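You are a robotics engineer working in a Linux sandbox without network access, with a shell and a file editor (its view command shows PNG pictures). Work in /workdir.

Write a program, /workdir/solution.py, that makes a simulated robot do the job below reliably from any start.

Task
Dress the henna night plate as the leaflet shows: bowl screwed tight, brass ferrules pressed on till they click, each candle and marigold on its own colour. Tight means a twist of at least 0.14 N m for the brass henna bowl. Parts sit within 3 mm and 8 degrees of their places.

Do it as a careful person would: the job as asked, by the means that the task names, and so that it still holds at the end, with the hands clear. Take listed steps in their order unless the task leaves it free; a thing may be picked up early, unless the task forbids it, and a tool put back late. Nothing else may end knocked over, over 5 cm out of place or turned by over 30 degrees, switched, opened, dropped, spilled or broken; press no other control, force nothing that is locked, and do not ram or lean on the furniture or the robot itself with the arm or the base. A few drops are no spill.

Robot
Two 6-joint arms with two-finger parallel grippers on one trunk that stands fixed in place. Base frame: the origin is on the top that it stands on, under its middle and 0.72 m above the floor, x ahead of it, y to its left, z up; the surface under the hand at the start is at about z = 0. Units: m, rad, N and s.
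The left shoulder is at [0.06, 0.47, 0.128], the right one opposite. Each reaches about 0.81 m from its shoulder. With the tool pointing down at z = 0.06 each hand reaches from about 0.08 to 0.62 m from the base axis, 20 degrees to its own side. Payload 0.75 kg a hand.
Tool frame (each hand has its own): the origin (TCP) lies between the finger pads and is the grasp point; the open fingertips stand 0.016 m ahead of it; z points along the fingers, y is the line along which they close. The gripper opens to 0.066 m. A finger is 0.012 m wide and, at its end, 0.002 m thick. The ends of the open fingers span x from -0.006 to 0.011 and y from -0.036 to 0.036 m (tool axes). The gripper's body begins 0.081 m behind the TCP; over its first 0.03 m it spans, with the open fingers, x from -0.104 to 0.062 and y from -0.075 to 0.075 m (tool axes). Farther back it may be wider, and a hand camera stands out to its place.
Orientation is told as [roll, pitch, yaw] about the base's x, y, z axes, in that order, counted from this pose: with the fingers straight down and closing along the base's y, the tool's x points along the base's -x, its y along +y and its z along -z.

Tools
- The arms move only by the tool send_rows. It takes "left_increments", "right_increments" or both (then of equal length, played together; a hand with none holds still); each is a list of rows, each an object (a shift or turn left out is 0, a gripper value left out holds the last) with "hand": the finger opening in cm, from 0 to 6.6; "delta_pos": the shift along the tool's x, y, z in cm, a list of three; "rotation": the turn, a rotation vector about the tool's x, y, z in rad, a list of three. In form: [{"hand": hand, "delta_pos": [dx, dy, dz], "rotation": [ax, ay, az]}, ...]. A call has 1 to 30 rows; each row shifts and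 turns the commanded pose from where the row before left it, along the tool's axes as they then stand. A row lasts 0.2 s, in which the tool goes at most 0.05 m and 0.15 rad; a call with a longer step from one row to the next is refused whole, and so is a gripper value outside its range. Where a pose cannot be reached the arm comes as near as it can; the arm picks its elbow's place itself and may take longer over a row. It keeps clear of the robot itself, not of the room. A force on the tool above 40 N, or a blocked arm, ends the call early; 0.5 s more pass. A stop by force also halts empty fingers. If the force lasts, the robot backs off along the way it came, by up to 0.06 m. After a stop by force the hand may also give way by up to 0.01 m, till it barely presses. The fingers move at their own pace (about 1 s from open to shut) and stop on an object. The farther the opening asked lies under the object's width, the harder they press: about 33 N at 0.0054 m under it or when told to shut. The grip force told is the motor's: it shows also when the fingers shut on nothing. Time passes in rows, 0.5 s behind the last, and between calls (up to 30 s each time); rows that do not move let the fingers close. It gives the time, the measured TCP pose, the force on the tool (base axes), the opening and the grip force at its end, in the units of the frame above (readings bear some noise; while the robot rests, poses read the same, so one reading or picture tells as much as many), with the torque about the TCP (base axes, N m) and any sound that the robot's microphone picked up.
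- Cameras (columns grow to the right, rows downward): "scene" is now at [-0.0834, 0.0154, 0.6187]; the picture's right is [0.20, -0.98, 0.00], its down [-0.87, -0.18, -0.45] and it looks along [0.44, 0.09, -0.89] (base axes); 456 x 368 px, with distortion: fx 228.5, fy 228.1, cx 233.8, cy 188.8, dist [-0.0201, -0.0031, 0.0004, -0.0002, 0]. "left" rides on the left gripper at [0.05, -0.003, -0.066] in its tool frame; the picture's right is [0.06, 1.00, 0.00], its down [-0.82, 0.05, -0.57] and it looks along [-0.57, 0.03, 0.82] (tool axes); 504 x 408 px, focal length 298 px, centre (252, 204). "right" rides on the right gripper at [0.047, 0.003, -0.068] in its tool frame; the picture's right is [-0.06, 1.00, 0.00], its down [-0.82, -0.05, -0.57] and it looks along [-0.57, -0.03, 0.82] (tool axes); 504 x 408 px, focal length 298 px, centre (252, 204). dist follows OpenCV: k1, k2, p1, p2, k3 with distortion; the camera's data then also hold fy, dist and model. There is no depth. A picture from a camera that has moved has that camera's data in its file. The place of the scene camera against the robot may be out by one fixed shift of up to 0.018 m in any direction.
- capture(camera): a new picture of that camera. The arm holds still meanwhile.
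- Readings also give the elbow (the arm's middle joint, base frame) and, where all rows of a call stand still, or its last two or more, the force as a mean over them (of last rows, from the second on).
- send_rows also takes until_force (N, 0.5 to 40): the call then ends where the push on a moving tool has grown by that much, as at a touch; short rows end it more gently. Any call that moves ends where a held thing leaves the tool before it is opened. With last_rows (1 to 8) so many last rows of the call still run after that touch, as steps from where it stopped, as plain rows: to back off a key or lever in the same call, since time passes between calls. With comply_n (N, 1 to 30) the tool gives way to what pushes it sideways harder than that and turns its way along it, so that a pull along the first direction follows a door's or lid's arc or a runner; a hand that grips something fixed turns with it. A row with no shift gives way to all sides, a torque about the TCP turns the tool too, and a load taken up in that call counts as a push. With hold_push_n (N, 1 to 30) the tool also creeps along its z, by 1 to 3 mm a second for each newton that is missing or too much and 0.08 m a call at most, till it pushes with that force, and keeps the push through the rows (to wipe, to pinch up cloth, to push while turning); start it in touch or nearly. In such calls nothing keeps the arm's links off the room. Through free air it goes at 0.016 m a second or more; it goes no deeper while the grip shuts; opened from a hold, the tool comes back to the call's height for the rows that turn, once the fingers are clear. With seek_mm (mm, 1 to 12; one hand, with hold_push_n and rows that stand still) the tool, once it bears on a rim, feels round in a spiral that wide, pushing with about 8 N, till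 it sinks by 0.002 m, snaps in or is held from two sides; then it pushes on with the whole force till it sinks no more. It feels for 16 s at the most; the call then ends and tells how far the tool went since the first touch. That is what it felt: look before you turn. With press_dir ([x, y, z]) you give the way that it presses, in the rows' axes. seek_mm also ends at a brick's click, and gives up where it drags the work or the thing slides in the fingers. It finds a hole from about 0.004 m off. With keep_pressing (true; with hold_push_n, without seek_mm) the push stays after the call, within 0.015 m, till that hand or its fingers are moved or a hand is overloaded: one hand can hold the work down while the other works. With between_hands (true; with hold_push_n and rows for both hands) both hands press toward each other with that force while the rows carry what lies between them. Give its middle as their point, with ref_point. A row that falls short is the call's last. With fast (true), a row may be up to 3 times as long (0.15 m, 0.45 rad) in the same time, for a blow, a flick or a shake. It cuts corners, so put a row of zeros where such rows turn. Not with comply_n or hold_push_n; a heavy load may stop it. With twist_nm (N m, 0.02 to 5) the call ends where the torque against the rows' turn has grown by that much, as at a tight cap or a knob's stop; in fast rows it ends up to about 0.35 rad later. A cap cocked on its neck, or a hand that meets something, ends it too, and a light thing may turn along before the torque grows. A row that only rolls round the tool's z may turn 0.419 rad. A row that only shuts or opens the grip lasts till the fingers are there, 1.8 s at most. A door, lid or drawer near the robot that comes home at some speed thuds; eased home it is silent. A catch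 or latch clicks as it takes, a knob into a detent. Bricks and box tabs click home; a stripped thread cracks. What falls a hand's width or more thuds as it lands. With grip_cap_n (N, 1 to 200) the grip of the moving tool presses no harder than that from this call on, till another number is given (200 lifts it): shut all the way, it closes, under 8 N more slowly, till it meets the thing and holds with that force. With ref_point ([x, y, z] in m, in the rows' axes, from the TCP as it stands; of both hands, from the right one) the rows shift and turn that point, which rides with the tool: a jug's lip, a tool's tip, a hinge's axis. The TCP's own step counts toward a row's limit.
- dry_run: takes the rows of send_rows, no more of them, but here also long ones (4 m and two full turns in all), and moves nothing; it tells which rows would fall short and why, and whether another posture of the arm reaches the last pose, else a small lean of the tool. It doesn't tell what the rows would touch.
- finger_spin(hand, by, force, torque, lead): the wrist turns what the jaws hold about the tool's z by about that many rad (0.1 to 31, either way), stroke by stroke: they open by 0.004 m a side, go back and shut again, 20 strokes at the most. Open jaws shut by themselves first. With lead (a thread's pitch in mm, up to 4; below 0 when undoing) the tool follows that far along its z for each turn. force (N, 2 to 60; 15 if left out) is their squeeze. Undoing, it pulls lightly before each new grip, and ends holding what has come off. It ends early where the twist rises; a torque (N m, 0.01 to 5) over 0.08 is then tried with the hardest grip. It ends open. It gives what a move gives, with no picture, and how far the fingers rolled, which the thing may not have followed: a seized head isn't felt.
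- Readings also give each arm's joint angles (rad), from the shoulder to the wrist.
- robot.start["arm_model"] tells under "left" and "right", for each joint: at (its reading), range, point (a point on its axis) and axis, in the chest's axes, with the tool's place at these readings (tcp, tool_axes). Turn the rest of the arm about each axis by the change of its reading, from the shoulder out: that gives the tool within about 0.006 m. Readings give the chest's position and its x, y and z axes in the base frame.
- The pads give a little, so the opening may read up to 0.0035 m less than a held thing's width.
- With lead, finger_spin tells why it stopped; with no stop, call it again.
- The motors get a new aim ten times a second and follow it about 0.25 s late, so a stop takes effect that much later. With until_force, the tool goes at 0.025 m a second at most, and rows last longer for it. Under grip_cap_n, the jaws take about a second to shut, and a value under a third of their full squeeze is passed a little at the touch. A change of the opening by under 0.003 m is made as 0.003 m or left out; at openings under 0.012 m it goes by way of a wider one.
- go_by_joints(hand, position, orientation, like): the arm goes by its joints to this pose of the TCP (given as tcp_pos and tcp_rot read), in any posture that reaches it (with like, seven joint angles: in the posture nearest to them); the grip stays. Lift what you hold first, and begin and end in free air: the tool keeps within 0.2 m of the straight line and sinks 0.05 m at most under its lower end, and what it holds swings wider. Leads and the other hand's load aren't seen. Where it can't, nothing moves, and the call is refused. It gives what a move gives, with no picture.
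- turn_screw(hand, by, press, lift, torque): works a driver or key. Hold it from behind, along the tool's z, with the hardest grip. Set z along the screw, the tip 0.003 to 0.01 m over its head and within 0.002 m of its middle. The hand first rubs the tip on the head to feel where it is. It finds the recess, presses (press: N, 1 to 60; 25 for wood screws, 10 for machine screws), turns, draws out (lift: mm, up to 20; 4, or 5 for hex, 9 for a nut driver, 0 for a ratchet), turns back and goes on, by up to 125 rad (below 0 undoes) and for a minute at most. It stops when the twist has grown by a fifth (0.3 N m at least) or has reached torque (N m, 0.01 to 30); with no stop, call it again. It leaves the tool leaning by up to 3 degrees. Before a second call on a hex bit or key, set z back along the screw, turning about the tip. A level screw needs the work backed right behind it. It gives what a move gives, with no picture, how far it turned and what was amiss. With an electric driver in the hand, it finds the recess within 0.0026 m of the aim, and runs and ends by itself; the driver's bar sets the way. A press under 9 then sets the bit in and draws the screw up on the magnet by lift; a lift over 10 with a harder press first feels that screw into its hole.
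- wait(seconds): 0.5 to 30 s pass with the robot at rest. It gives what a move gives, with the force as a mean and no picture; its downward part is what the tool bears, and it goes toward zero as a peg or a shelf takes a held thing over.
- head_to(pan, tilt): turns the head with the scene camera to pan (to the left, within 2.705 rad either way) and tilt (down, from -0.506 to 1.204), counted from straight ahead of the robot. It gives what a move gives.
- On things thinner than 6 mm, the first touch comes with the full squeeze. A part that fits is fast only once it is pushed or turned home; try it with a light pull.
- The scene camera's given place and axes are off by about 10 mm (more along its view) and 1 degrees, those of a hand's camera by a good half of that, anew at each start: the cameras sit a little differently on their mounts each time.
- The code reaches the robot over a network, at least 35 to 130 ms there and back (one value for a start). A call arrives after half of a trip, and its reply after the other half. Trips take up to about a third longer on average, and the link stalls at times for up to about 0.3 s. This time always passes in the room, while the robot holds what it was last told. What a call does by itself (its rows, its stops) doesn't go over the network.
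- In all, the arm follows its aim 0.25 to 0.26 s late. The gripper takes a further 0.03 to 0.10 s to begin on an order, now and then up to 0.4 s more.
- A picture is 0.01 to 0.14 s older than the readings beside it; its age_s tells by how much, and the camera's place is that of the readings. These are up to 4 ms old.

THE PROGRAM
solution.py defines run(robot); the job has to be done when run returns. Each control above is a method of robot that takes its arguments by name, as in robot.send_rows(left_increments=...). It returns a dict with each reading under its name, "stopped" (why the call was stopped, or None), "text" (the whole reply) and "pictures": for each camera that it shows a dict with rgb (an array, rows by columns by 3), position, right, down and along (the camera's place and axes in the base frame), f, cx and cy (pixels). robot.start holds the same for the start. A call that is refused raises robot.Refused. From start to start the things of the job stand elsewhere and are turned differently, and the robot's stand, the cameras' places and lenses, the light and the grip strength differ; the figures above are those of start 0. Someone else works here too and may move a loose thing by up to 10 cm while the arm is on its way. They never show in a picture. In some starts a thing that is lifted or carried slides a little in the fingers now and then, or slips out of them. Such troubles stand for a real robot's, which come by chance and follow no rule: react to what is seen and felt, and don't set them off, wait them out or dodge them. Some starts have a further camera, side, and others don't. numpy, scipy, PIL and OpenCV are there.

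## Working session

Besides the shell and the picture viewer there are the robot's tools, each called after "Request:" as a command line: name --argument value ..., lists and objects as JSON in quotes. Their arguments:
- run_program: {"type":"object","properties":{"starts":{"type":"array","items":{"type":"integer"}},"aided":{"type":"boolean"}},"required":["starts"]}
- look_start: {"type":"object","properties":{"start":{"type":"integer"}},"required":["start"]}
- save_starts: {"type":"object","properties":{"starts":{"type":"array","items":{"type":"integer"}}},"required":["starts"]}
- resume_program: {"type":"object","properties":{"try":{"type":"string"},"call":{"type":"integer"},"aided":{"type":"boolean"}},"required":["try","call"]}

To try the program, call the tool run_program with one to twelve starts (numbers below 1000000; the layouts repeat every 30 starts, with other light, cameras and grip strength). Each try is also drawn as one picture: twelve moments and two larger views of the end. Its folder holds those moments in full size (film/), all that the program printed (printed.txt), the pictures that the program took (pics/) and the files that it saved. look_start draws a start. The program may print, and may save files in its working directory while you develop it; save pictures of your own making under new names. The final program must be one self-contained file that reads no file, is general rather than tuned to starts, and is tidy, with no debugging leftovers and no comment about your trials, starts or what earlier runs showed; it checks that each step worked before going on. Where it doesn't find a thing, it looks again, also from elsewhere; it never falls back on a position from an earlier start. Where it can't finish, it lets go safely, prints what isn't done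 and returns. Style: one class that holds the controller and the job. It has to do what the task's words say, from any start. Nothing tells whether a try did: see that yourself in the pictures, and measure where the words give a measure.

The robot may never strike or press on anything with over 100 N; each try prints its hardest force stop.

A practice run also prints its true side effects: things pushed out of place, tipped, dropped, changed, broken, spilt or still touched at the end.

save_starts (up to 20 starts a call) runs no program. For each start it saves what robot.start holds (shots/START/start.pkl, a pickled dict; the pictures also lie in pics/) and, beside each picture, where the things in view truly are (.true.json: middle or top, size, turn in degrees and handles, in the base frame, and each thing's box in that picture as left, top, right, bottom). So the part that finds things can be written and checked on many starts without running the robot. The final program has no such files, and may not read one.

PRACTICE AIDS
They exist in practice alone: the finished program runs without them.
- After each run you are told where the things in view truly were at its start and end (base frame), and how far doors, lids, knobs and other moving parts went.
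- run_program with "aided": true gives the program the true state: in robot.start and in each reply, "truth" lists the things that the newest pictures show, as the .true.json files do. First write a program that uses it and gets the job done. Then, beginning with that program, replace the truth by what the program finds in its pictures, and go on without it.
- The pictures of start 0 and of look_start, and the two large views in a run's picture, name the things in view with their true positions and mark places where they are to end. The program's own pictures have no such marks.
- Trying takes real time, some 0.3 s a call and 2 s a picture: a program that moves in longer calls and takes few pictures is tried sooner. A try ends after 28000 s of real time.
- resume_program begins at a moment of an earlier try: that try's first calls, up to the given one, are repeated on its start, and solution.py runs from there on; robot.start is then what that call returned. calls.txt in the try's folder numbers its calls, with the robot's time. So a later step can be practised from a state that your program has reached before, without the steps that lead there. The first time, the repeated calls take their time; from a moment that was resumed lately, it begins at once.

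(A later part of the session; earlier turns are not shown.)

```bash
cd /workdir && sed -n 110,170p runs/030_start15/dbg.txt | cut -c1-200; sed -n 255,285p runs/030_start15/dbg.txt | cut -c1-200; cat runs/030_start15/printed.txt | tail -20; ls runs/030_start15 | head -50
```

```text
#255 t437 inspect ferrule brass [ 0.1913 -0.1583  0.0137] -> [ 0.1911 -0.1584  0.0136] [ 0.8878  0.4601 -0.0015] q 0.53 ([0.186, -0.163, 0.013], 27.0, 91)
#255 t437 openness [0.6 0.6] 1.2
#255 t437 plan ferrule brass ('right', np.int64(50), False) 1.61 (array([ 0.228, -0.132,  0.   ]), array([0., 0., 1.]))
#259 t450 standing ferrule [-0.1  0.1 -0.2] [ 0.8846  0.4663 -0.0108] q 0.80 col 0.66 low -0.0006
#260 t452 at r [ 197.4 -155.4   18.2] roll 0.32 F [0.3, 0.2, 2.7] M [-0.14, 0.08, 0.06] op 0.042 0.1 
#261 t453 shut r [ 197.  -155.7   17.6] roll 0.32 F [2.2, 2.9, 3.0] M [-0.09, -0.01, 0.08] op 0.0257 33.0 
#263 t454 held ferrule [2.2 0.1 7.6] [-0.781  0.008 -0.625] q 0.69 op 0.0257
#265 t461 held ferrule [2.2 0.2 7.9] [-0.782  0.008 -0.624] q 0.78 op 0.0257
#266 t463 near r foot [ 227.9 -132.     5.4] roll 2.43 F [0.8, 2.2, 3.7] M [-0.14, -0.06, -0.06] op 0.0257 32.9 
#267 t464 down r foot [ 228.  -133.4   -0. ] roll 2.44 F [-1.4, -1.2, 7.8] M [-0.11, 0.07, -0.12] op 0.0257 32.9 
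#274 t474 inspect ferrule brass [ 0.2279 -0.1333  0.017 ] -> [ 0.2279 -0.1334  0.0176] [0.0002 0.0028 1.    ] q 0.51 ([0.224, -0.138, 0.017], 134.0, 0)
#274 t474 openness [0.58 0.37] 1.95
#274 t474 plan ferrule brass ('right', np.int64(20), False) 0.22 None
#277 t482 standing ferrule [ 0.  -0.5  0.2] [-0.0002 -0.0017  1.    ] q 0.68 col 0.58 low 0.0008
#278 t484 at r [ 227.6 -133.1   25.5] roll -0.91 F [0.5, -0.6, 3.0] M [-0.12, 0.12, 0.05] op 0.0418 0.0 
#279 t485 shut r [ 227.2 -132.3   24.8] roll -0.91 F [0.2, 1.5, 7.2] M [-0.22, 0.05, -0.01] op 0.0253 32.7 
#281 t486 held ferrule [ 3.6 -0.2  9.6] [-0.287 -0.012 -0.958] q 0.61 op 0.0253
#283 t491 held ferrule [4.1 0.  6.1] [-0.339 -0.014 -0.941] q 0.55 op 0.0253
#283 t491 plate [-0.1 -0.8 -0.5] moved 1.1 19
#284 t492 over rel [-0.3 -0.5 16. ] [-0.1 -0. ] F [1.5, 0.6, 2.3] 
#285 t492 held ferrule [4. 0. 6.] [-0.363 -0.014 -0.932] q 0.50 op 0.0253
#285 t492 plate [-0.2 -0.   0.3] moved 0.4 17
#289 t496 over rel [ 0.1 -0.1 13.1] [-0.2 -0. ] F [-4.1, -7.2, -0.1] 
#290 t497 z10.5 rel [-0.2  0.3 10.3] [-0.1 -0.1] F [0.0, -1.4, 2.5] 
#291 t498 z8.0 rel [-0.4  0.2  9.2] [-0.1 -0.1] F [1.2, 1.5, 4.0] 
#292 t499 z5.5 rel [-0.7  0.3  6.2] [-0.1 -0.1] F [1.7, 0.5, 2.4] 
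#293 t499 z3.5 rel [-0.7  0.3  4.6] [-0.2 -0.2] F [1.1, 0.8, 2.7] 
#294 t500 z0.8 rel [-0.5  0.3  2. ] [-0.2 -0.2] F [1.1, 1.8, 2.2] 
#295 t500 held ferrule [4.  0.1 6. ] [-0.353 -0.014 -0.936] q 0.46 op 0.0253
#295 t500 plate [-0.4  0.1  0. ] moved 0.4 17
#295 t500 sunk rel [-0.6  0.1  2.1] [-0.6 -0.5] F [1.1, 1.8, 2.2] 
#299 t507 plate [ 0.2  0.1 -0.3] moved 0.5 35
#299 t507 standing ferrule [-0.4  1.  -0.1] [ 0.0219 -0.0812  0.9965] q 0.45 col 0.76 low 0.0040
#299 t507 seated ferrule [ 2.4  0.5 -0. ] [ 1.3 -4.6]
#302 t510 tips r [292.2  22.   51.4] roll -0.86 F [0.7, 1.3, 3.7] M [-0.21, 0.03, 0.0] op 0.0 23.6 
#303 t511 tips r [292.2  21.8  46.7] roll -0.86 F [0.4, 1.2, 2.9] M [-0.19, 0.02, -0.01] op 0.0 24.2 
#304 t512 tips r [292.1  22.5  45.3] roll -0.86 F [0.6, 1.7, 4.8] M [-0.15, 0.05, 0.0] op 0.0 24.1 
#305 t512 bear 5 r [292.8  23.5  44.4] roll -0.86 F [-1.3, -2.9, 6.5] M [-0.06, 0.11, -0.02] op 0.0 23.9 
#306 t513 bear 8 r [292.9  23.5  44.4] roll -0.86 F [-3.8, -10.3, 7.2] M [0.28, -0.07, 0.02] op 0.0 23.8 
#307 t514 bear 12 r [293.1  23.4  44.3] roll -0.86 F [1.2, 1.7, 16.2] M [-0.04, 0.15, -0.03] op 0.0 23.9 
#308 t515 bear 16 r [293.2  23.4  44.2] roll -0.86 F [-2.8, -5.8, 13.2] M [0.01, -0.08, -0.01] op 0.0 23.6 
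#309 t516 bear 19 r [293.2  23.4  44.2] roll -0.86 F [-4.0, -8.0, 15.9] M [0.13, -0.05, -0.01] op 0.0 23.8 
#310 t516 bear 22 r [293.2  23.4  44.3] roll -0.86 F [-4.2, -11.5, 18.4] M [0.39, -0.03, -0.05] op 0.0 23.6 
#311 t517 bear 26 r [293.2  23.2  43.8] roll -0.87 F [-1.5, -3.8, 20.5] M [-0.17, -0.02, 0.0] op 0.0 24.3 
#312 t518 bear 30 r [293.2  23.2  43.8] roll -0.87 F [-2.9, -6.1, 22.9] M [0.04, 0.02, -0.02] op 0.0 23.9 
#313 t519 bear 33 r [293.2  23.2  43.8] roll -0.86 F [-1.5, -2.9, 26.9] M [0.07, 0.08, 0.03] op 0.0 23.6 
#314 t520 bear 36 r [293.2  23.2  43.8] roll -0.87 F [-4.3, -8.4, 26.7] M [0.23, -0.07, 0.0] op 0.0 24.4 
#315 t521 bear 40 r [293.1  23.1  43.8] roll -0.87 F [-0.3, 0.0, 32.7] M [-0.17, 0.12, 0.01] op 0.0 23.5 
#316 t522 bear 44 r [293.1  23.1  43.8] roll -0.87 F [-2.4, -4.4, 33.9] M [0.21, 0.05, 0.01] op 0.0 24.1 
#317 t522 bear 47 r [293.1  23.1  43.8] roll -0.86 F [-4.5, -10.3, 34.2] M [0.21, -0.13, 0.01] op 0.0 23.6 
#318 t523 TEXT go_by_joints ['stopped (right hand): the force on the tool passed its limit at 47 N (the readings are from after the stop); the commanded pose is now the measured one']
#318 t523 bear 50 r [293.3  23.4  44. ] roll -0.87 F [3.3, 5.9, 4.4] M [-0.16, 0.04, 0.0] op 0.0 0.0 stopped (right hand): the force on the t
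#319 t528 hold push r [297.   29.2  44. ] roll -0.86 F [-2.3, -4.2, 30.2] M [-0.13, 0.11, -0.03] op 0.0 0.0 
#323 t532 plate [1.6 3.8 0.1] moved 5.9 42
#323 t532 standing ferrule [ 0.2  1.8 -0.6] [-0.0233 -0.0648  0.9976] q 0.36 col 0.71 low 0.0038
#323 t532 seated ferrule [ 2.8 -1.  -0.6] [-1.3 -3.7]
#323 t532 CHECKPOINT fitted ferrule
#327 t542 inspect ferrule brass [ 0.5482 -0.2699  0.0129] -> [ 0.5481 -0.2695  0.0139] [-0.7986 -0.6018 -0.0077] q 0.69 ([0.542, -0.277, 0.013], -144.0, 91)
#327 t542 openness [0.6  0.41] 1.01
#327 t542 plan ferrule brass ('right', np.int64(50), False) 2.62 (array([ 0.244, -0.116,  0.   ]), array([0., 0., 1.]))
#330 t553 standing ferrule [-0.1 -0.2  0.2] [-0.7969 -0.604  -0.0116] q 0.77 col 0.78 low 0.0001
#451 t757 tips l [284.8 142.2  49.9] roll -1.82 F [1.3, -1.9, 3.1] M [0.19, 0.07, -0.03] op 0.0 25.4 
#452 t758 tips l [284.7 142.1  45.3] roll -1.82 F [0.8, -1.9, 5.3] M [0.23, 0.1, -0.07] op 0.0 25.3 
#453 t759 tips l [285.2 141.4  44.4] roll -1.81 F [1.3, -1.0, 9.1] M [0.23, 0.23, -0.01] op 0.0 24.9 
#454 t759 bear 5 l [285.3 141.4  44.3] roll -1.81 F [-5.1, 7.6, 8.1] M [-0.11, -0.02, 0.0] op 0.0 25.3 
#455 t760 bear 8 l [286.1 141.2  44.3] roll -1.81 F [-3.6, 5.3, 8.9] M [-0.05, -0.1, -0.06] op 0.0 25.1 
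#456 t761 bear 12 l [286.1 141.2  44.3] roll -1.81 F [1.1, 0.5, 10.6] M [0.23, 0.15, -0.03] op 0.0 25.6 
#457 t762 bear 16 l [286.1 141.2  44.1] roll -1.82 F [-2.6, 2.9, 14.2] M [0.06, -0.2, -0.09] op 0.0 25.2 
#458 t763 bear 19 l [286.  141.1  44. ] roll -1.82 F [-2.0, 3.8, 16.2] M [0.03, -0.07, -0.06] op 0.0 25.5 
#459 t763 TEXT go_by_joints ['heard: snap']
#459 t763 bear 22 l [286.1 141.8  43.3] roll -1.81 F [1.4, -0.3, 19.8] M [0.14, 0.05, -0.06] op 0.0 25.3 
#461 t766 CHECKPOINT fitted ferrule
#466 t772 inspect marigold pink [0.1168 0.2513 0.026 ] -> [0.1175 0.2514 0.0252] [-0.0002 -0.0002  1.    ] q 0.57 ([0.117, 0.248, 0.018], -142.0, 0)
#466 t772 plan marigold pink ('left', np.int64(30), False) 0.24 None
#469 t781 standing marigold [ 0.4  0.2 -0.6] [-0.0056  0.0004  1.    ] q 0.77 col 0.92 low -0.0004
#471 t784 at l [117.9 251.8  30.9] roll 2.26 F [-0.3, -6.6, -0.7] M [0.19, -0.13, 0.07] op 0.048 0.2 
#472 t785 shut l [117.4 251.6  31. ] roll 2.26 F [-0.9, -3.0, 2.2] M [-0.09, 0.11, -0.07] op 0.0312 16.2 
#474 t786 held marigold [3.3 0.3 6. ] [-0.502 -0.004 -0.865] q 0.71 op 0.0312
#476 t791 held marigold [3.3 0.2 2.4] [-0.497 -0.001 -0.868] q 0.65 op 0.0301
#476 t791 plate [-0.9  1.3 -0.7] moved 2.7 21
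#477 t792 over rel [ 0.6 -0.2 24. ] [-0.1  0.3] F [0.0, -2.5, 1.8] 
#478 t792 held marigold [3.4 0.3 2.3] [-0.494 -0.001 -0.869] q 0.55 op 0.0301
#478 t792 no plate None
#479 t794 over rel [-0.1  0.1 19.3] [-0.1  0.2] F [0.2, -1.4, 3.1] 
#480 t794 z16.9 rel [-0.7 -0.7 17.1] [-0.1  0.2] F [-0.5, -0.4, 4.7] 
#481 t795 z14.4 rel [-0.8 -1.2 16.8] [-0.   0.3] F [-1.3, 2.1, 8.6] 
#482 t796 z12.0 rel [-0.9 -1.5 11.6] [-0.2  0.2] F [-0.8, -2.1, 3.9] 
#483 t797 z8.2 rel [-0.7 -1.4  8.1] [-0.2  0.1] F [-0.9, -1.7, 3.4] 
#484 t798 z4.9 rel [-0.9 -1.3  5.3] [-0.2  0. ] F [-0.5, -1.0, 3.7] 
#485 t799 z1.5 rel [-0.5 -1.3  3.7] [-0.1  0.1] F [-1.5, 0.6, 7.9] 
#486 t799 held marigold [ 4.4  0.4 -0. ] [-0.597 -0.003 -0.802] q 0.59 op 0.0301
#486 t799 plate [ 0.1 -0.2  0.1] moved 0.5 19
The plate is dressed.
calls.txt
ck187.pkl
ck249.pkl
ck323.pkl
ck394.pkl
ck461.pkl
ck489.pkl
ck522.pkl
ck597.pkl
ck629.pkl
ck684.pkl
ck740.pkl
ck770.pkl
ck80.pkl
ck812.pkl
dbg.txt
film
film.png
log.pkl
pics
printed.txt
solution.py
```

```bash
cd /workdir && cat dev/src/00_head.py dev/src/09_class.py dev/src/10_arm.py
```

```text
"""Dress the henna night plate: bowl, ferrules, marigolds and candles, in the leaflet's order."""
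from contextlib import suppress
from itertools import product
from types import SimpleNamespace

import cv2
import numpy as np
from scipy.spatial.transform import Rotation

SIDES = ("left", "right")
OTHER = {"left": "right", "right": "left"}
UP = np.array([0.0, 0.0, 1.0])


def unit(v):
    return v / np.linalg.norm(v)


def turn(vector):
    """Rotation matrix of a rotation vector."""
    return cv2.Rodrigues(np.asarray(vector, float))[0]


def turn_of(matrix):
    """Rotation vector of a rotation matrix."""
    return Rotation.from_matrix(matrix).as_rotvec()


def rx(a):
    c, s = np.cos(a), np.sin(a)
    return np.array([[1, 0, 0], [0, c, -s], [0, s, c]])


def ry(a):
    c, s = np.cos(a), np.sin(a)
    return np.array([[c, 0, s], [0, 1, 0], [-s, 0, c]])


def rz(a):
    c, s = np.cos(a), np.sin(a)
    return np.array([[c, -s, 0], [s, c, 0], [0, 0, 1]])


def frame(position, axes=None):
    """A pose as a 4 x 4 matrix."""
    pose = np.eye(4)
    pose[:3, 3] = position
    if axes is not None:
        pose[:3, :3] = axes
    return pose


def inverse(pose):
    return frame(-pose[:3, :3].T @ pose[:3, 3], pose[:3, :3].T)


def carry(pose, points):
    """Points given in the frame `pose`, told in the outer frame."""
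    return points @ pose[:3, :3].T + pose[:3, 3]


def nudged(pose, change):
    """The pose shifted by change[:3] and turned by change[3:], both in its own axes."""
    return pose @ frame(change[:3], turn(change[3:]))


def shifted(pose, shift):
    return frame(pose[:3, 3] + shift, pose[:3, :3])


def circle(count, start=0.0):
    """Points of the unit circle in the plane z = 0."""
    angles = start + np.arange(count) * 2 * np.pi / count
    return np.stack([np.cos(angles), np.sin(angles), 0 * angles], -1)


RING = circle(32)


def fit(residuals, spread, rounds=4, soft=None):
    """Gauss-Newton about zero. `spread` is each unknown's prior; residuals beyond `soft` count less."""
    spread = np.asarray(spread, float)
    z = np.zeros(len(spread))
    for _ in range(rounds):
        r = residuals(z * spread)
        slope = np.array([(residuals((z + d) * spread) - r) * 1e4 for d in 1e-4 * np.eye(len(z))]).T
        weighted = slope.T if soft is None else slope.T / (1 + (r / soft) ** 2)
        z -= np.linalg.solve(weighted @ slope + np.eye(len(z)), weighted @ r + z)
    return z * spread


def tool_axes(yaw, lean=0.0):
    """Fingers down, then swung by `lean` towards the heading `yaw`; the camera trails."""
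    return rz(yaw) @ ry(-lean) @ DOWN


# The arms: waist, shoulder, elbow, forearm roll, wrist, tool roll.
DOWN = np.diag([-1.0, 1.0, -1.0])
AHEAD = ry(-np.pi / 2) @ DOWN
SHOULDER = {"left": np.array([0.06, 0.47, 0.128]), "right": np.array([0.06, -0.47, 0.128])}
HANDED = {"left": -1.0, "right": 1.0}
UPPER_ARM, FOREARM, HAND = np.array([0.05955, 0.0, 0.3]), 0.3, 0.2
JOINT_LOW = np.array([-2.9, -1.7, 0.42, -2.9, 0.2, -2.95])
JOINT_HIGH = np.array([2.9, 1.15, 3.0, 2.9, 2.12, 2.95])
# A joint rests short of its command: it sags under its load, and friction holds it back either way.
SAG = np.array([0.0, 0.0026, 0.0028, 0.02, 0.015, 0.0])
STICK = np.array([0.0035, 0.002, 0.002, 0.004, 0.0055, 0.0045])
STICK_PER_LOAD = np.array([0.0, 0.0016, 0.0025, 0.0, 0.0, 0.0])

# The plate, in its own frame: the origin is the middle of its painted face.
FACE_HEIGHT, PLATE_RADIUS, RIM_HEIGHT = 0.004, 0.124, 0.021
RIM = ((0.111, 0.0), (0.126, -0.004), (0.126, 0.018), (0.119, 0.018))
MOUTH_HEIGHT = {"marigold": 0.017, "candle": 0.034}
FLOWERS = np.array([[0.088], [0.086]] * 4) * circle(8)
FLOWER_COLOURS = ("orange", "red", "pink", "green") * 2
# Rings of painted dots: their middles, their radius, the channel that shows them, dark or bright.
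DOT_RINGS = ((0.041 * circle(16), 0.0046, 1, -1), (0.052 * circle(24), 0.0048, 2, 1), (0.109 * circle(48), 0.0027, 1, -1))
DOTS = np.concatenate([ring for ring, *_ in DOT_RINGS])


class Trouble(Exception):
    """A step that did not work."""


class NoWay(Trouble):
    """A pose that the arm can't get to."""


class HennaPlate:
    """The controller of both arms and the job they do."""

    def __init__(self, robot):
        self.robot = robot
        self.reply = robot.start
        self.arm = {}
        for side in SIDES:
            picture = robot.start["pictures"][side]
            axes = Rotation.from_matrix(np.array([picture["right"], picture["down"], picture["along"]]).T)
            mount = inverse(self.chain(side, self.joints(side))[0]) @ frame(picture["position"], axes.as_matrix())
            self.arm[side] = SimpleNamespace(command=self.joints(side), lead=np.zeros((2, 6)), offset=np.zeros(6),
                                             base=np.eye(4), mount=mount, told_mount=mount, white=None, held=None)
        self.plate = self.leaflet = self.last = None
        self.parts, self.blocks = [], []
        self.boxes = dict(UNSURVEYED)
        self.clicks = 0
        self.random = np.random.default_rng(0)

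    # ------------------------------------------------------------------ kinematics

    @staticmethod
    def chain(side, q):
        """Tool pose, elbow, wrist and the six joint axes of an ideal arm."""
        sign = HANDED[side]
        waist = rz(sign * q[0])
        upper = waist @ ry(q[1])
        fore = upper @ ry(q[2] - np.pi / 2)
        rolled = fore @ rx(sign * q[3])
        hand = rolled @ ry(q[4]) @ rx(sign * q[5])
        elbow = SHOULDER[side] + upper @ UPPER_ARM
        wrist = elbow + FOREARM * fore[:, 0]
        axes = np.array([sign * UP, waist[:, 1], waist[:, 1], sign * fore[:, 0], rolled[:, 1], sign * hand[:, 0]])
        return frame(wrist + HAND * hand[:, 0], hand @ AHEAD), elbow, wrist, axes

    @staticmethod
    def unchain(side, pose):
        """Joint angles of an ideal arm, elbow up; None beyond its reach."""
        sign, upper = HANDED[side], np.linalg.norm(UPPER_ARM)
        wrist = pose[:3, 3] - HAND * pose[:3, 2] - SHOULDER[side]
        span = np.linalg.norm(wrist)
        if not 0.05 < span < upper + FOREARM:
            return None
        heading, crank = np.arctan2(wrist[1], wrist[0]), np.arctan2(UPPER_ARM[0], UPPER_ARM[2])
        shoulder = np.arccos(wrist[2] / span) - crank - np.arccos((upper**2 + span**2 - FOREARM**2) / (2 * upper * span))
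        elbow = np.pi + crank - np.arccos((upper**2 + FOREARM**2 - span**2) / (2 * upper * FOREARM))
        m = (rz(heading) @ ry(shoulder + elbow - np.pi / 2)).T @ pose[:3, :3] @ AHEAD.T
        return np.array([sign * heading, shoulder, elbow, sign * np.arctan2(m[1, 0], -m[2, 0]),
                         np.arccos(np.clip(m[0, 0], -1, 1)), sign * np.arctan2(m[0, 1], m[0, 2])])

    def tool(self, side, q=None):
        """Where the tool truly is at these readings (by default the present ones)."""
        arm = self.arm[side]
        return arm.base @ self.chain(side, (self.joints(side) if q is None else q) + arm.offset)[0]

    def solve(self, side, pose):
        """Readings that truly put the tool at the pose; None outside the arm's working range."""
        arm = self.arm[side]
        q = self.unchain(side, inverse(arm.base) @ pose)
        if q is None:
            return None
        q -= arm.offset
        return q if np.all(q > JOINT_LOW) and np.all(q < JOINT_HIGH) else None

    def weight_torques(self, side, q):
        """What the arm's own weight asks of each joint (N m)."""
        tool, elbow, wrist, axes = self.chain(side, q)
        centres = np.array([0.3 * SHOULDER[side] + 0.7 * elbow, 0.4 * elbow + 0.6 * wrist,
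                            carry(tool, np.array([-0.017, 0.0, -0.1]))])
        moments = np.cross(centres, -UP) * np.array([[7.8], [7.2], [7.0]])
        pivots = np.cross([SHOULDER[side], elbow, wrist], -UP) * np.array([[22.0], [14.2], [7.0]])
        about = [moments[i:].sum(0) - pivots[i] for i in range(3)]
        return np.einsum("ij,ij->i", axes, [about[0], about[0], about[1], about[2], about[2], about[2]])

    def give(self, side, q):
        """How far each joint yields for each newton with which the tool pushes straight down."""
        tool, elbow, wrist, axes = self.chain(side, q)
        levers = tool[:3, 3] - np.array([SHOULDER[side]] * 2 + [elbow] + [wrist] * 3)
        return SAG * np.einsum("ij,ij->i", axes, np.cross(levers, -UP))

    # ------------------------------------------------------------------ motion

    def call(self, name, **arguments):
        try:
            self.reply = getattr(self.robot, name)(**arguments)
        except self.robot.Refused as refusal:
            raise NoWay(f"the robot refused a move: {refusal}") from refusal
        self.clicks += any(line.startswith("heard") and ("snap" in line or "click" in line)
                           for line in self.reply["text"].splitlines())
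        return self.reply

    def joints(self, side):
        """Joint angles as the motors read them."""
        axes = Rotation.from_euler("xyz", self.reply[side + "_tcp_rot"]).as_matrix() @ DOWN
        return self.unchain(side, frame(self.reply[side + "_tcp_pos"], axes))

    def jump(self, side, q):
        """Go to joint angles by the robot's own planner, which also pins down the commanded pose."""
        pose = self.chain(side, q)[0]
        rot = Rotation.from_matrix(pose[:3, :3] @ DOWN).as_euler("xyz")
        self.call("go_by_joints", hand=side, position=pose[:3, 3].tolist(), orientation=rot.tolist(),
                  like=np.insert(q, 2, 0.0).tolist())
        self.arm[side].command = self.joints(side) if self.reply["stopped"] else np.array(q, float)
        return self.reply["stopped"]

    def send(self, side, commands, swing=0.14, **options):
        """Play commanded joint angles as rows that turn by `swing` at most. Returns why it stopped early, or None."""
        rows, ends = [], []
        last = self.arm[side].command
        for command in commands:
            a, b = self.chain(side, last)[0], self.chain(side, command)[0]
            step = inverse(a) @ b
            angle = max(np.linalg.norm(turn_of(step[:3, :3])), abs(command[5] - last[5]) - np.abs(command - last)[:5].sum())
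            count = int(max(np.linalg.norm(step[:3, 3]) / 0.045, angle / swing)) + 1
            for i in range(1, count + 1):
                ends.append(last + (command - last) * i / count)
                b = self.chain(side, ends[-1])[0]
                step = inverse(a) @ b
                rows.append({"delta_pos": (100 * step[:3, 3]).tolist(), "rotation": turn_of(step[:3, :3]).tolist()})
                a = b
            last = command
        for i in range(0, len(rows), 30):
            self.call("send_rows", **{side + "_increments": rows[i:i + 30]}, **options)
            if self.reply["stopped"]:
                self.arm[side].command = self.joints(side)
                return self.reply["stopped"]
            self.arm[side].command = ends[:i + 30][-1]
        return None

    def lead(self, side, q, rising):
        """How far the command has to lie beyond the angles q for joints that are rising or falling."""
        load = self.weight_torques(side, q)
        stick = STICK + STICK_PER_LOAD * np.abs(load)
        learnt = self.arm[side].lead
        return np.where(rising, stick + learnt[1], learnt[0] - stick) - SAG * load

    def follow(self, side, path, touching=False, fine=False):
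        """Lead the joints along a path in spite of their friction, of which each move in free air teaches more.

        A `fine` move is a short one that goes by the joints, which ends more exactly than rows do.
        """
        arm = self.arm[side]
        now = self.joints(side)
        command, commands, run = arm.command, [], np.zeros(6)
        for q in path:
            step = q - now
            moving = np.abs(step) > 6e-4
            command = np.where(moving, q + self.lead(side, q, step > 0), command)
            run = np.where(moving, np.where(run * step > 0, run, 0) + step, run)
            now = np.where(moving, q, now)
            commands.append(command)
        stopped = self.jump(side, command) if fine else self.send(side, commands)
        if stopped:
            raise Trouble(stopped)
        reached = self.joints(side)
        for j in () if touching else np.flatnonzero(np.abs(run) > 0.0015):
            arm.lead[int(run[j] > 0), j] += np.clip((0.5 if fine else 0.2) * (now[j] - reached[j]), -0.003, 0.003)

    def line_path(self, side, start, goal, pace=0.02):
        """Waypoints on the straight line between two true poses; None if it leaves the working range."""
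        shift, twist = goal[:3, 3] - start[:3, 3], turn_of(start[:3, :3].T @ goal[:3, :3])
        path = [self.solve(side, frame(start[:3, 3] + s * shift, start[:3, :3] @ turn(s * twist)))
                for s in self.eased(max(np.linalg.norm(shift) / pace, np.linalg.norm(twist) / 0.1))]
        return None if any(q is None for q in path) else path

    def slide(self, side, goal, pace=0.02, **options):
        """Move the tool straight to a true pose."""
        path = self.line_path(side, self.tool(side), goal, pace)
        if path is None:
            raise NoWay("a straight move leaves the arm's reach")
        self.follow(side, path, **options)

    def nudge(self, side, goal, touching=False):
        """A short, exact move of the tool to a true pose."""
        q = self.solve(side, goal)
        if q is None:
            raise NoWay("the pose is out of the arm's reach")
        self.follow(side, [q], touching, fine=True)

    def settle(self, side, goal, within=0.0008, tries=4):
        """Correct what friction left between the tool, or the foot of what it holds, and the goal; height counts less."""
        held = self.arm[side].held
        point = np.zeros(3) if held is None else held.in_hand[:3, 3]
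        for _ in range(tries):
            tool = self.tool(side)
            miss = (carry(tool, point) - carry(goal, point)) * [1, 1, 0.4]
            if np.linalg.norm(miss) < within and np.linalg.norm(turn_of(goal[:3, :3].T @ tool[:3, :3])) < 0.012:
                break
            self.nudge(side, goal)

    def roll(self, side, angle, swing, **options):
        """Turn the tool about its own axis, clockwise seen from behind. Returns why it stopped early, or None."""
        return self.send(side, [self.arm[side].command + HANDED[side] * angle * np.eye(6)[5]], swing, **options)

    def grip(self, side, opening, force=200):
        """Open or shut the fingers; returns the opening they came to."""
        self.call("send_rows", **{side + "_increments": [{"hand": 100 * opening}]}, grip_cap_n=force)
        return self.reply[side + "_opening"]

    def open(self, side, opening):
        if abs(self.reply[side + "_opening"] - opening) > 0.003:
            self.grip(side, opening)

    def swing_path(self, side, start, goal, pace=0.04):
        """Waypoints on the straight line in joint space, easing out at the end."""
        tips = [self.chain(side, start + s * (goal - start))[0] for s in np.linspace(0, 1, 5)]
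        length = sum(np.linalg.norm(b[:3, 3] - a[:3, 3]) for a, b in zip(tips, tips[1:]))
        angle = sum(np.linalg.norm(turn_of(a[:3, :3].T @ b[:3, :3])) for a, b in zip(tips, tips[1:]))
        return [start + s * (goal - start) for s in self.eased(max(length / pace, angle / 0.13))]

    @staticmethod
    def eased(steps):
        """Fractions of a way that takes about `steps` full steps, with gentle first and last ones."""
        sizes = np.ones(max(int(np.ceil(steps)), 1))
        if steps > 0.4:
            sizes = np.r_[0.5, sizes[1:], 0.5, 0.15]
        return np.cumsum(sizes) / sizes.sum()
```

```bash
cd /workdir && cat dev/off.py | head -80; cat dev/sv.py | head -60; cat dev/full.py; cat dev/mk.sh
```

```text
# offline helper: load the class without a robot
import glob,pickle,time,json,sys
exec(''.join(open(f).read() for f in sorted(glob.glob('/workdir/dev/src/[0-8]*.py'))))
np.set_printoptions(precision=4, suppress=True, linewidth=170)
def job(s):
    return HennaPlate(SimpleNamespace(start=pickle.load(open(f'/workdir/shots/{s}/start.pkl','rb'))))
def load(path):
    import re
    s=int(re.search(r'start(\d+)',path).group(1)); j=job(s%30); D=pickle.load(open(path+'/log.pkl','rb')); j.arm=D['arm']; j.plate=D['plate']
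    def view(d):
        v=j.make_view(d['side'],dict(d['pic'],rgb=cv2.imdecode(d['png'],1)),d['q'],d['opening']); v.d=d; v.raw=cv2.imdecode(d['png'],1)[:,:,::-1].copy(); return v
    return j,D['views'],view
def sheet(ims,cols,out='/workdir/dev/a.png',scale=1):
    ims=[cv2.resize(i,None,fx=scale,fy=scale,interpolation=cv2.INTER_AREA if scale<1 else cv2.INTER_CUBIC) for i in ims]
    while len(ims)%cols: ims.append(ims[0]*0)
    cv2.imwrite(out,np.vstack([np.hstack(ims[i:i+cols]) for i in range(0,len(ims),cols)]))
def ortho(j,v,origin,a,b,ra,rb,cell,grid=0.01,gamma=0.6):
    """picture resampled on the plane origin+u*a+w*b ; u to the right, w up"""
    us=np.arange(ra[0],ra[1],cell); ws=np.arange(rb[1],rb[0],-cell)
    P=origin+us[None,:,None]*a+ws[:,None,None]*b
    im=cv2.remap(v.raw,j.project(v,P).astype(np.float32),None,cv2.INTER_CUBIC); im=np.clip((im/255.)**gamma*255,0,255).astype(np.uint8); o=im.copy()
    if grid:
        for u in np.arange(np.ceil(ra[0]/grid),ra[1]/grid)*grid:
            x=int(round((u-ra[0])/cell)); cv2.line(o,(x,0),(x,len(ws)),(255,0,0) if abs(u)>1e-9 else (0,0,255),1); cv2.putText(im,'%d'%round(u*1000),(x+1,10),0,0.3,(0,0,0)); cv2.putText(o,'%d'%round(u*1000),(x+1,10),0,0.3,(0,0,0))
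        for w in np.arange(np.ceil(rb[0]/grid),rb[1]/grid)*grid:
            y=int(round((rb[1]-w)/cell)); cv2.line(o,(0,y),(len(us),y),(255,0,0) if abs(w)>1e-9 else (0,0,255),1); cv2.putText(im,'%d'%round(w*1000),(0,y-1),0,0.3,(0,0,0)); cv2.putText(o,'%d'%round(w*1000),(0,y-1),0,0.3,(0,0,0))
    return cv2.addWeighted(im,0.7,o,0.3,0)
def overlay(j,v,part,pose,size=70,scale=2,edges=True):
    c=j.project(v,j.middle(part.kind,pose)); M=np.array([[scale,0,-scale*(c[0]-size)],[0,scale,-scale*(c[1]-size)]],float)
    im=cv2.warpAffine(v.raw,M,(2*size*scale,2*size*scale),flags=cv2.INTER_CUBIC)
    f=cv2.warpAffine(v.free.astype(np.uint8),M,im.shape[:2]); im[f==0,0]=120
    pts,n=j.outline(v,part.kind,pose)
    for p in j.project(v,carry(pose,pts)): cv2.circle(im,tuple(int(round(x)) for x in M@np.r_[p,1]),1,(255,255,0),-1)
    if edges:
        pts,n,px,w=j.part_edges(v,part,pose,2)
        for p,ww in zip(px,w): cv2.circle(im,tuple(int(round(x)) for x in M@np.r_[p,1]),1,(0,0,255) if ww>0.5 else (255,0,255),-1)
    return im
def ck(path):
    import re
    s=int(re.search(r'start(\d+)',path).group(1)); j=job(s%30); j.__dict__.update(pickle.load(open('/workdir/runs/'+path+'.pkl','rb')))
    j.say=j.state=j.rel=lambda *a,**k:None
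    for p in j.parts:
        if p.place is not None: p.place=[x for x in PLACES if x.kind==p.kind and np.allclose(x.at,p.place.at,atol=0.004)][0]
    return j
def topview(j,extra=(),out='/workdir/dev/a.png',S=900):
    im=np.full((int(0.85*S),int(1.3*S),3),255,np.uint8); P=lambda p:(int((0.68-p[1])*S),int((0.75-p[0])*S))
    room=j.room('left',alone=True)
    for x,y,r,w,t in room.rings: cv2.circle(im,P((x,y)),int((r+w)*S),(0,160,160),1)
    for pose,half in j.boxes.values():
        c=carry(pose,np.array([[a,b,c] for a in(-1,1) for b in(-1,1) for c in(-1,1)])*half); cv2.polylines(im,[cv2.convexHull(np.array([P(p) for p in c]))],True,(100,100,100))
    for b in room.balls: cv2.circle(im,P(b),int(b[3]*S),(0,0,200),1)
    for balls,col in extra:
        for b in balls: cv2.circle(im,P(b),int(b[3]*S),col,1)
    cv2.imwrite(out,im)
# sv.py run n1 n2 ... : show logged views (with held / nearest part overlay)
exec(open('/workdir/dev/off.py').read())
j,V,view=load('/workdir/runs/'+sys.argv[1]); a=sys.argv[2:]; ims=[]
sc=float(a.pop(0)[1:]) if a and a[0][0]=='s' else 0.75
if len(a)==1 and '-' in a[0]: lo,hi=map(int,a[0].split('-')); a=[d['n'] for d in V if lo<=d['n']<=hi]
for n in a:
    k=[i for i,d in enumerate(V) if d['n']==int(n)][0]; d=V[k]; v=view(d); im=v.raw.copy()
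    todo=[(kind,pose,(255,255,0)) for kind,c,pose in d.get('parts',[]) if not(d['held'] and d['held'][0]==kind and np.linalg.norm(pose[:3,3]-v.tool[:3,3])<0.3)]
    if d['held']: todo.append((d['held'][0],v.tool@d['held'][2],(0,255,0)))
    for kind,pose,col in todo:
        if (pose[:3,3]-v.pose[:3,3])@v.pose[:3,2]>0.04:
            try: pts=j.outline(v,kind,pose)[0]
            except Exception: continue
            for p in j.project(v,carry(pose,pts)).round().astype(int):
                if 0<=p[0]<504 and 0<=p[1]<408: im[p[1],p[0]]=col
    im=im[::-1,::-1].copy(); cv2.putText(im,f"{n} {d['side'][0]} {d['tag']}",(4,400),0,0.6,(0,0,255),2); ims.append(im)
sheet(ims,min(len(ims),int(1600/504/sc)),scale=sc)
@guarded
def run(j):
    if RESUME: j.recover()
    j.work(); j.say('END')
#!/bin/bash
# mk.sh experiment.py [checkpoint.pkl] : head + class + experiment
cd /workdir; cat dev/src/0*.py dev/src/1*.py dev/src/[2-8]*.py dev/dbg.py $1 2>/dev/null > solution.py
if [ -n "$2" ]; then python3 -c "import base64,zlib;print('RESUME=%r'%base64.b64encode(zlib.compress(open('$2','rb').read())))" >> solution.py; fi
python3 -c "import ast;ast.parse(open('solution.py').read())"
```

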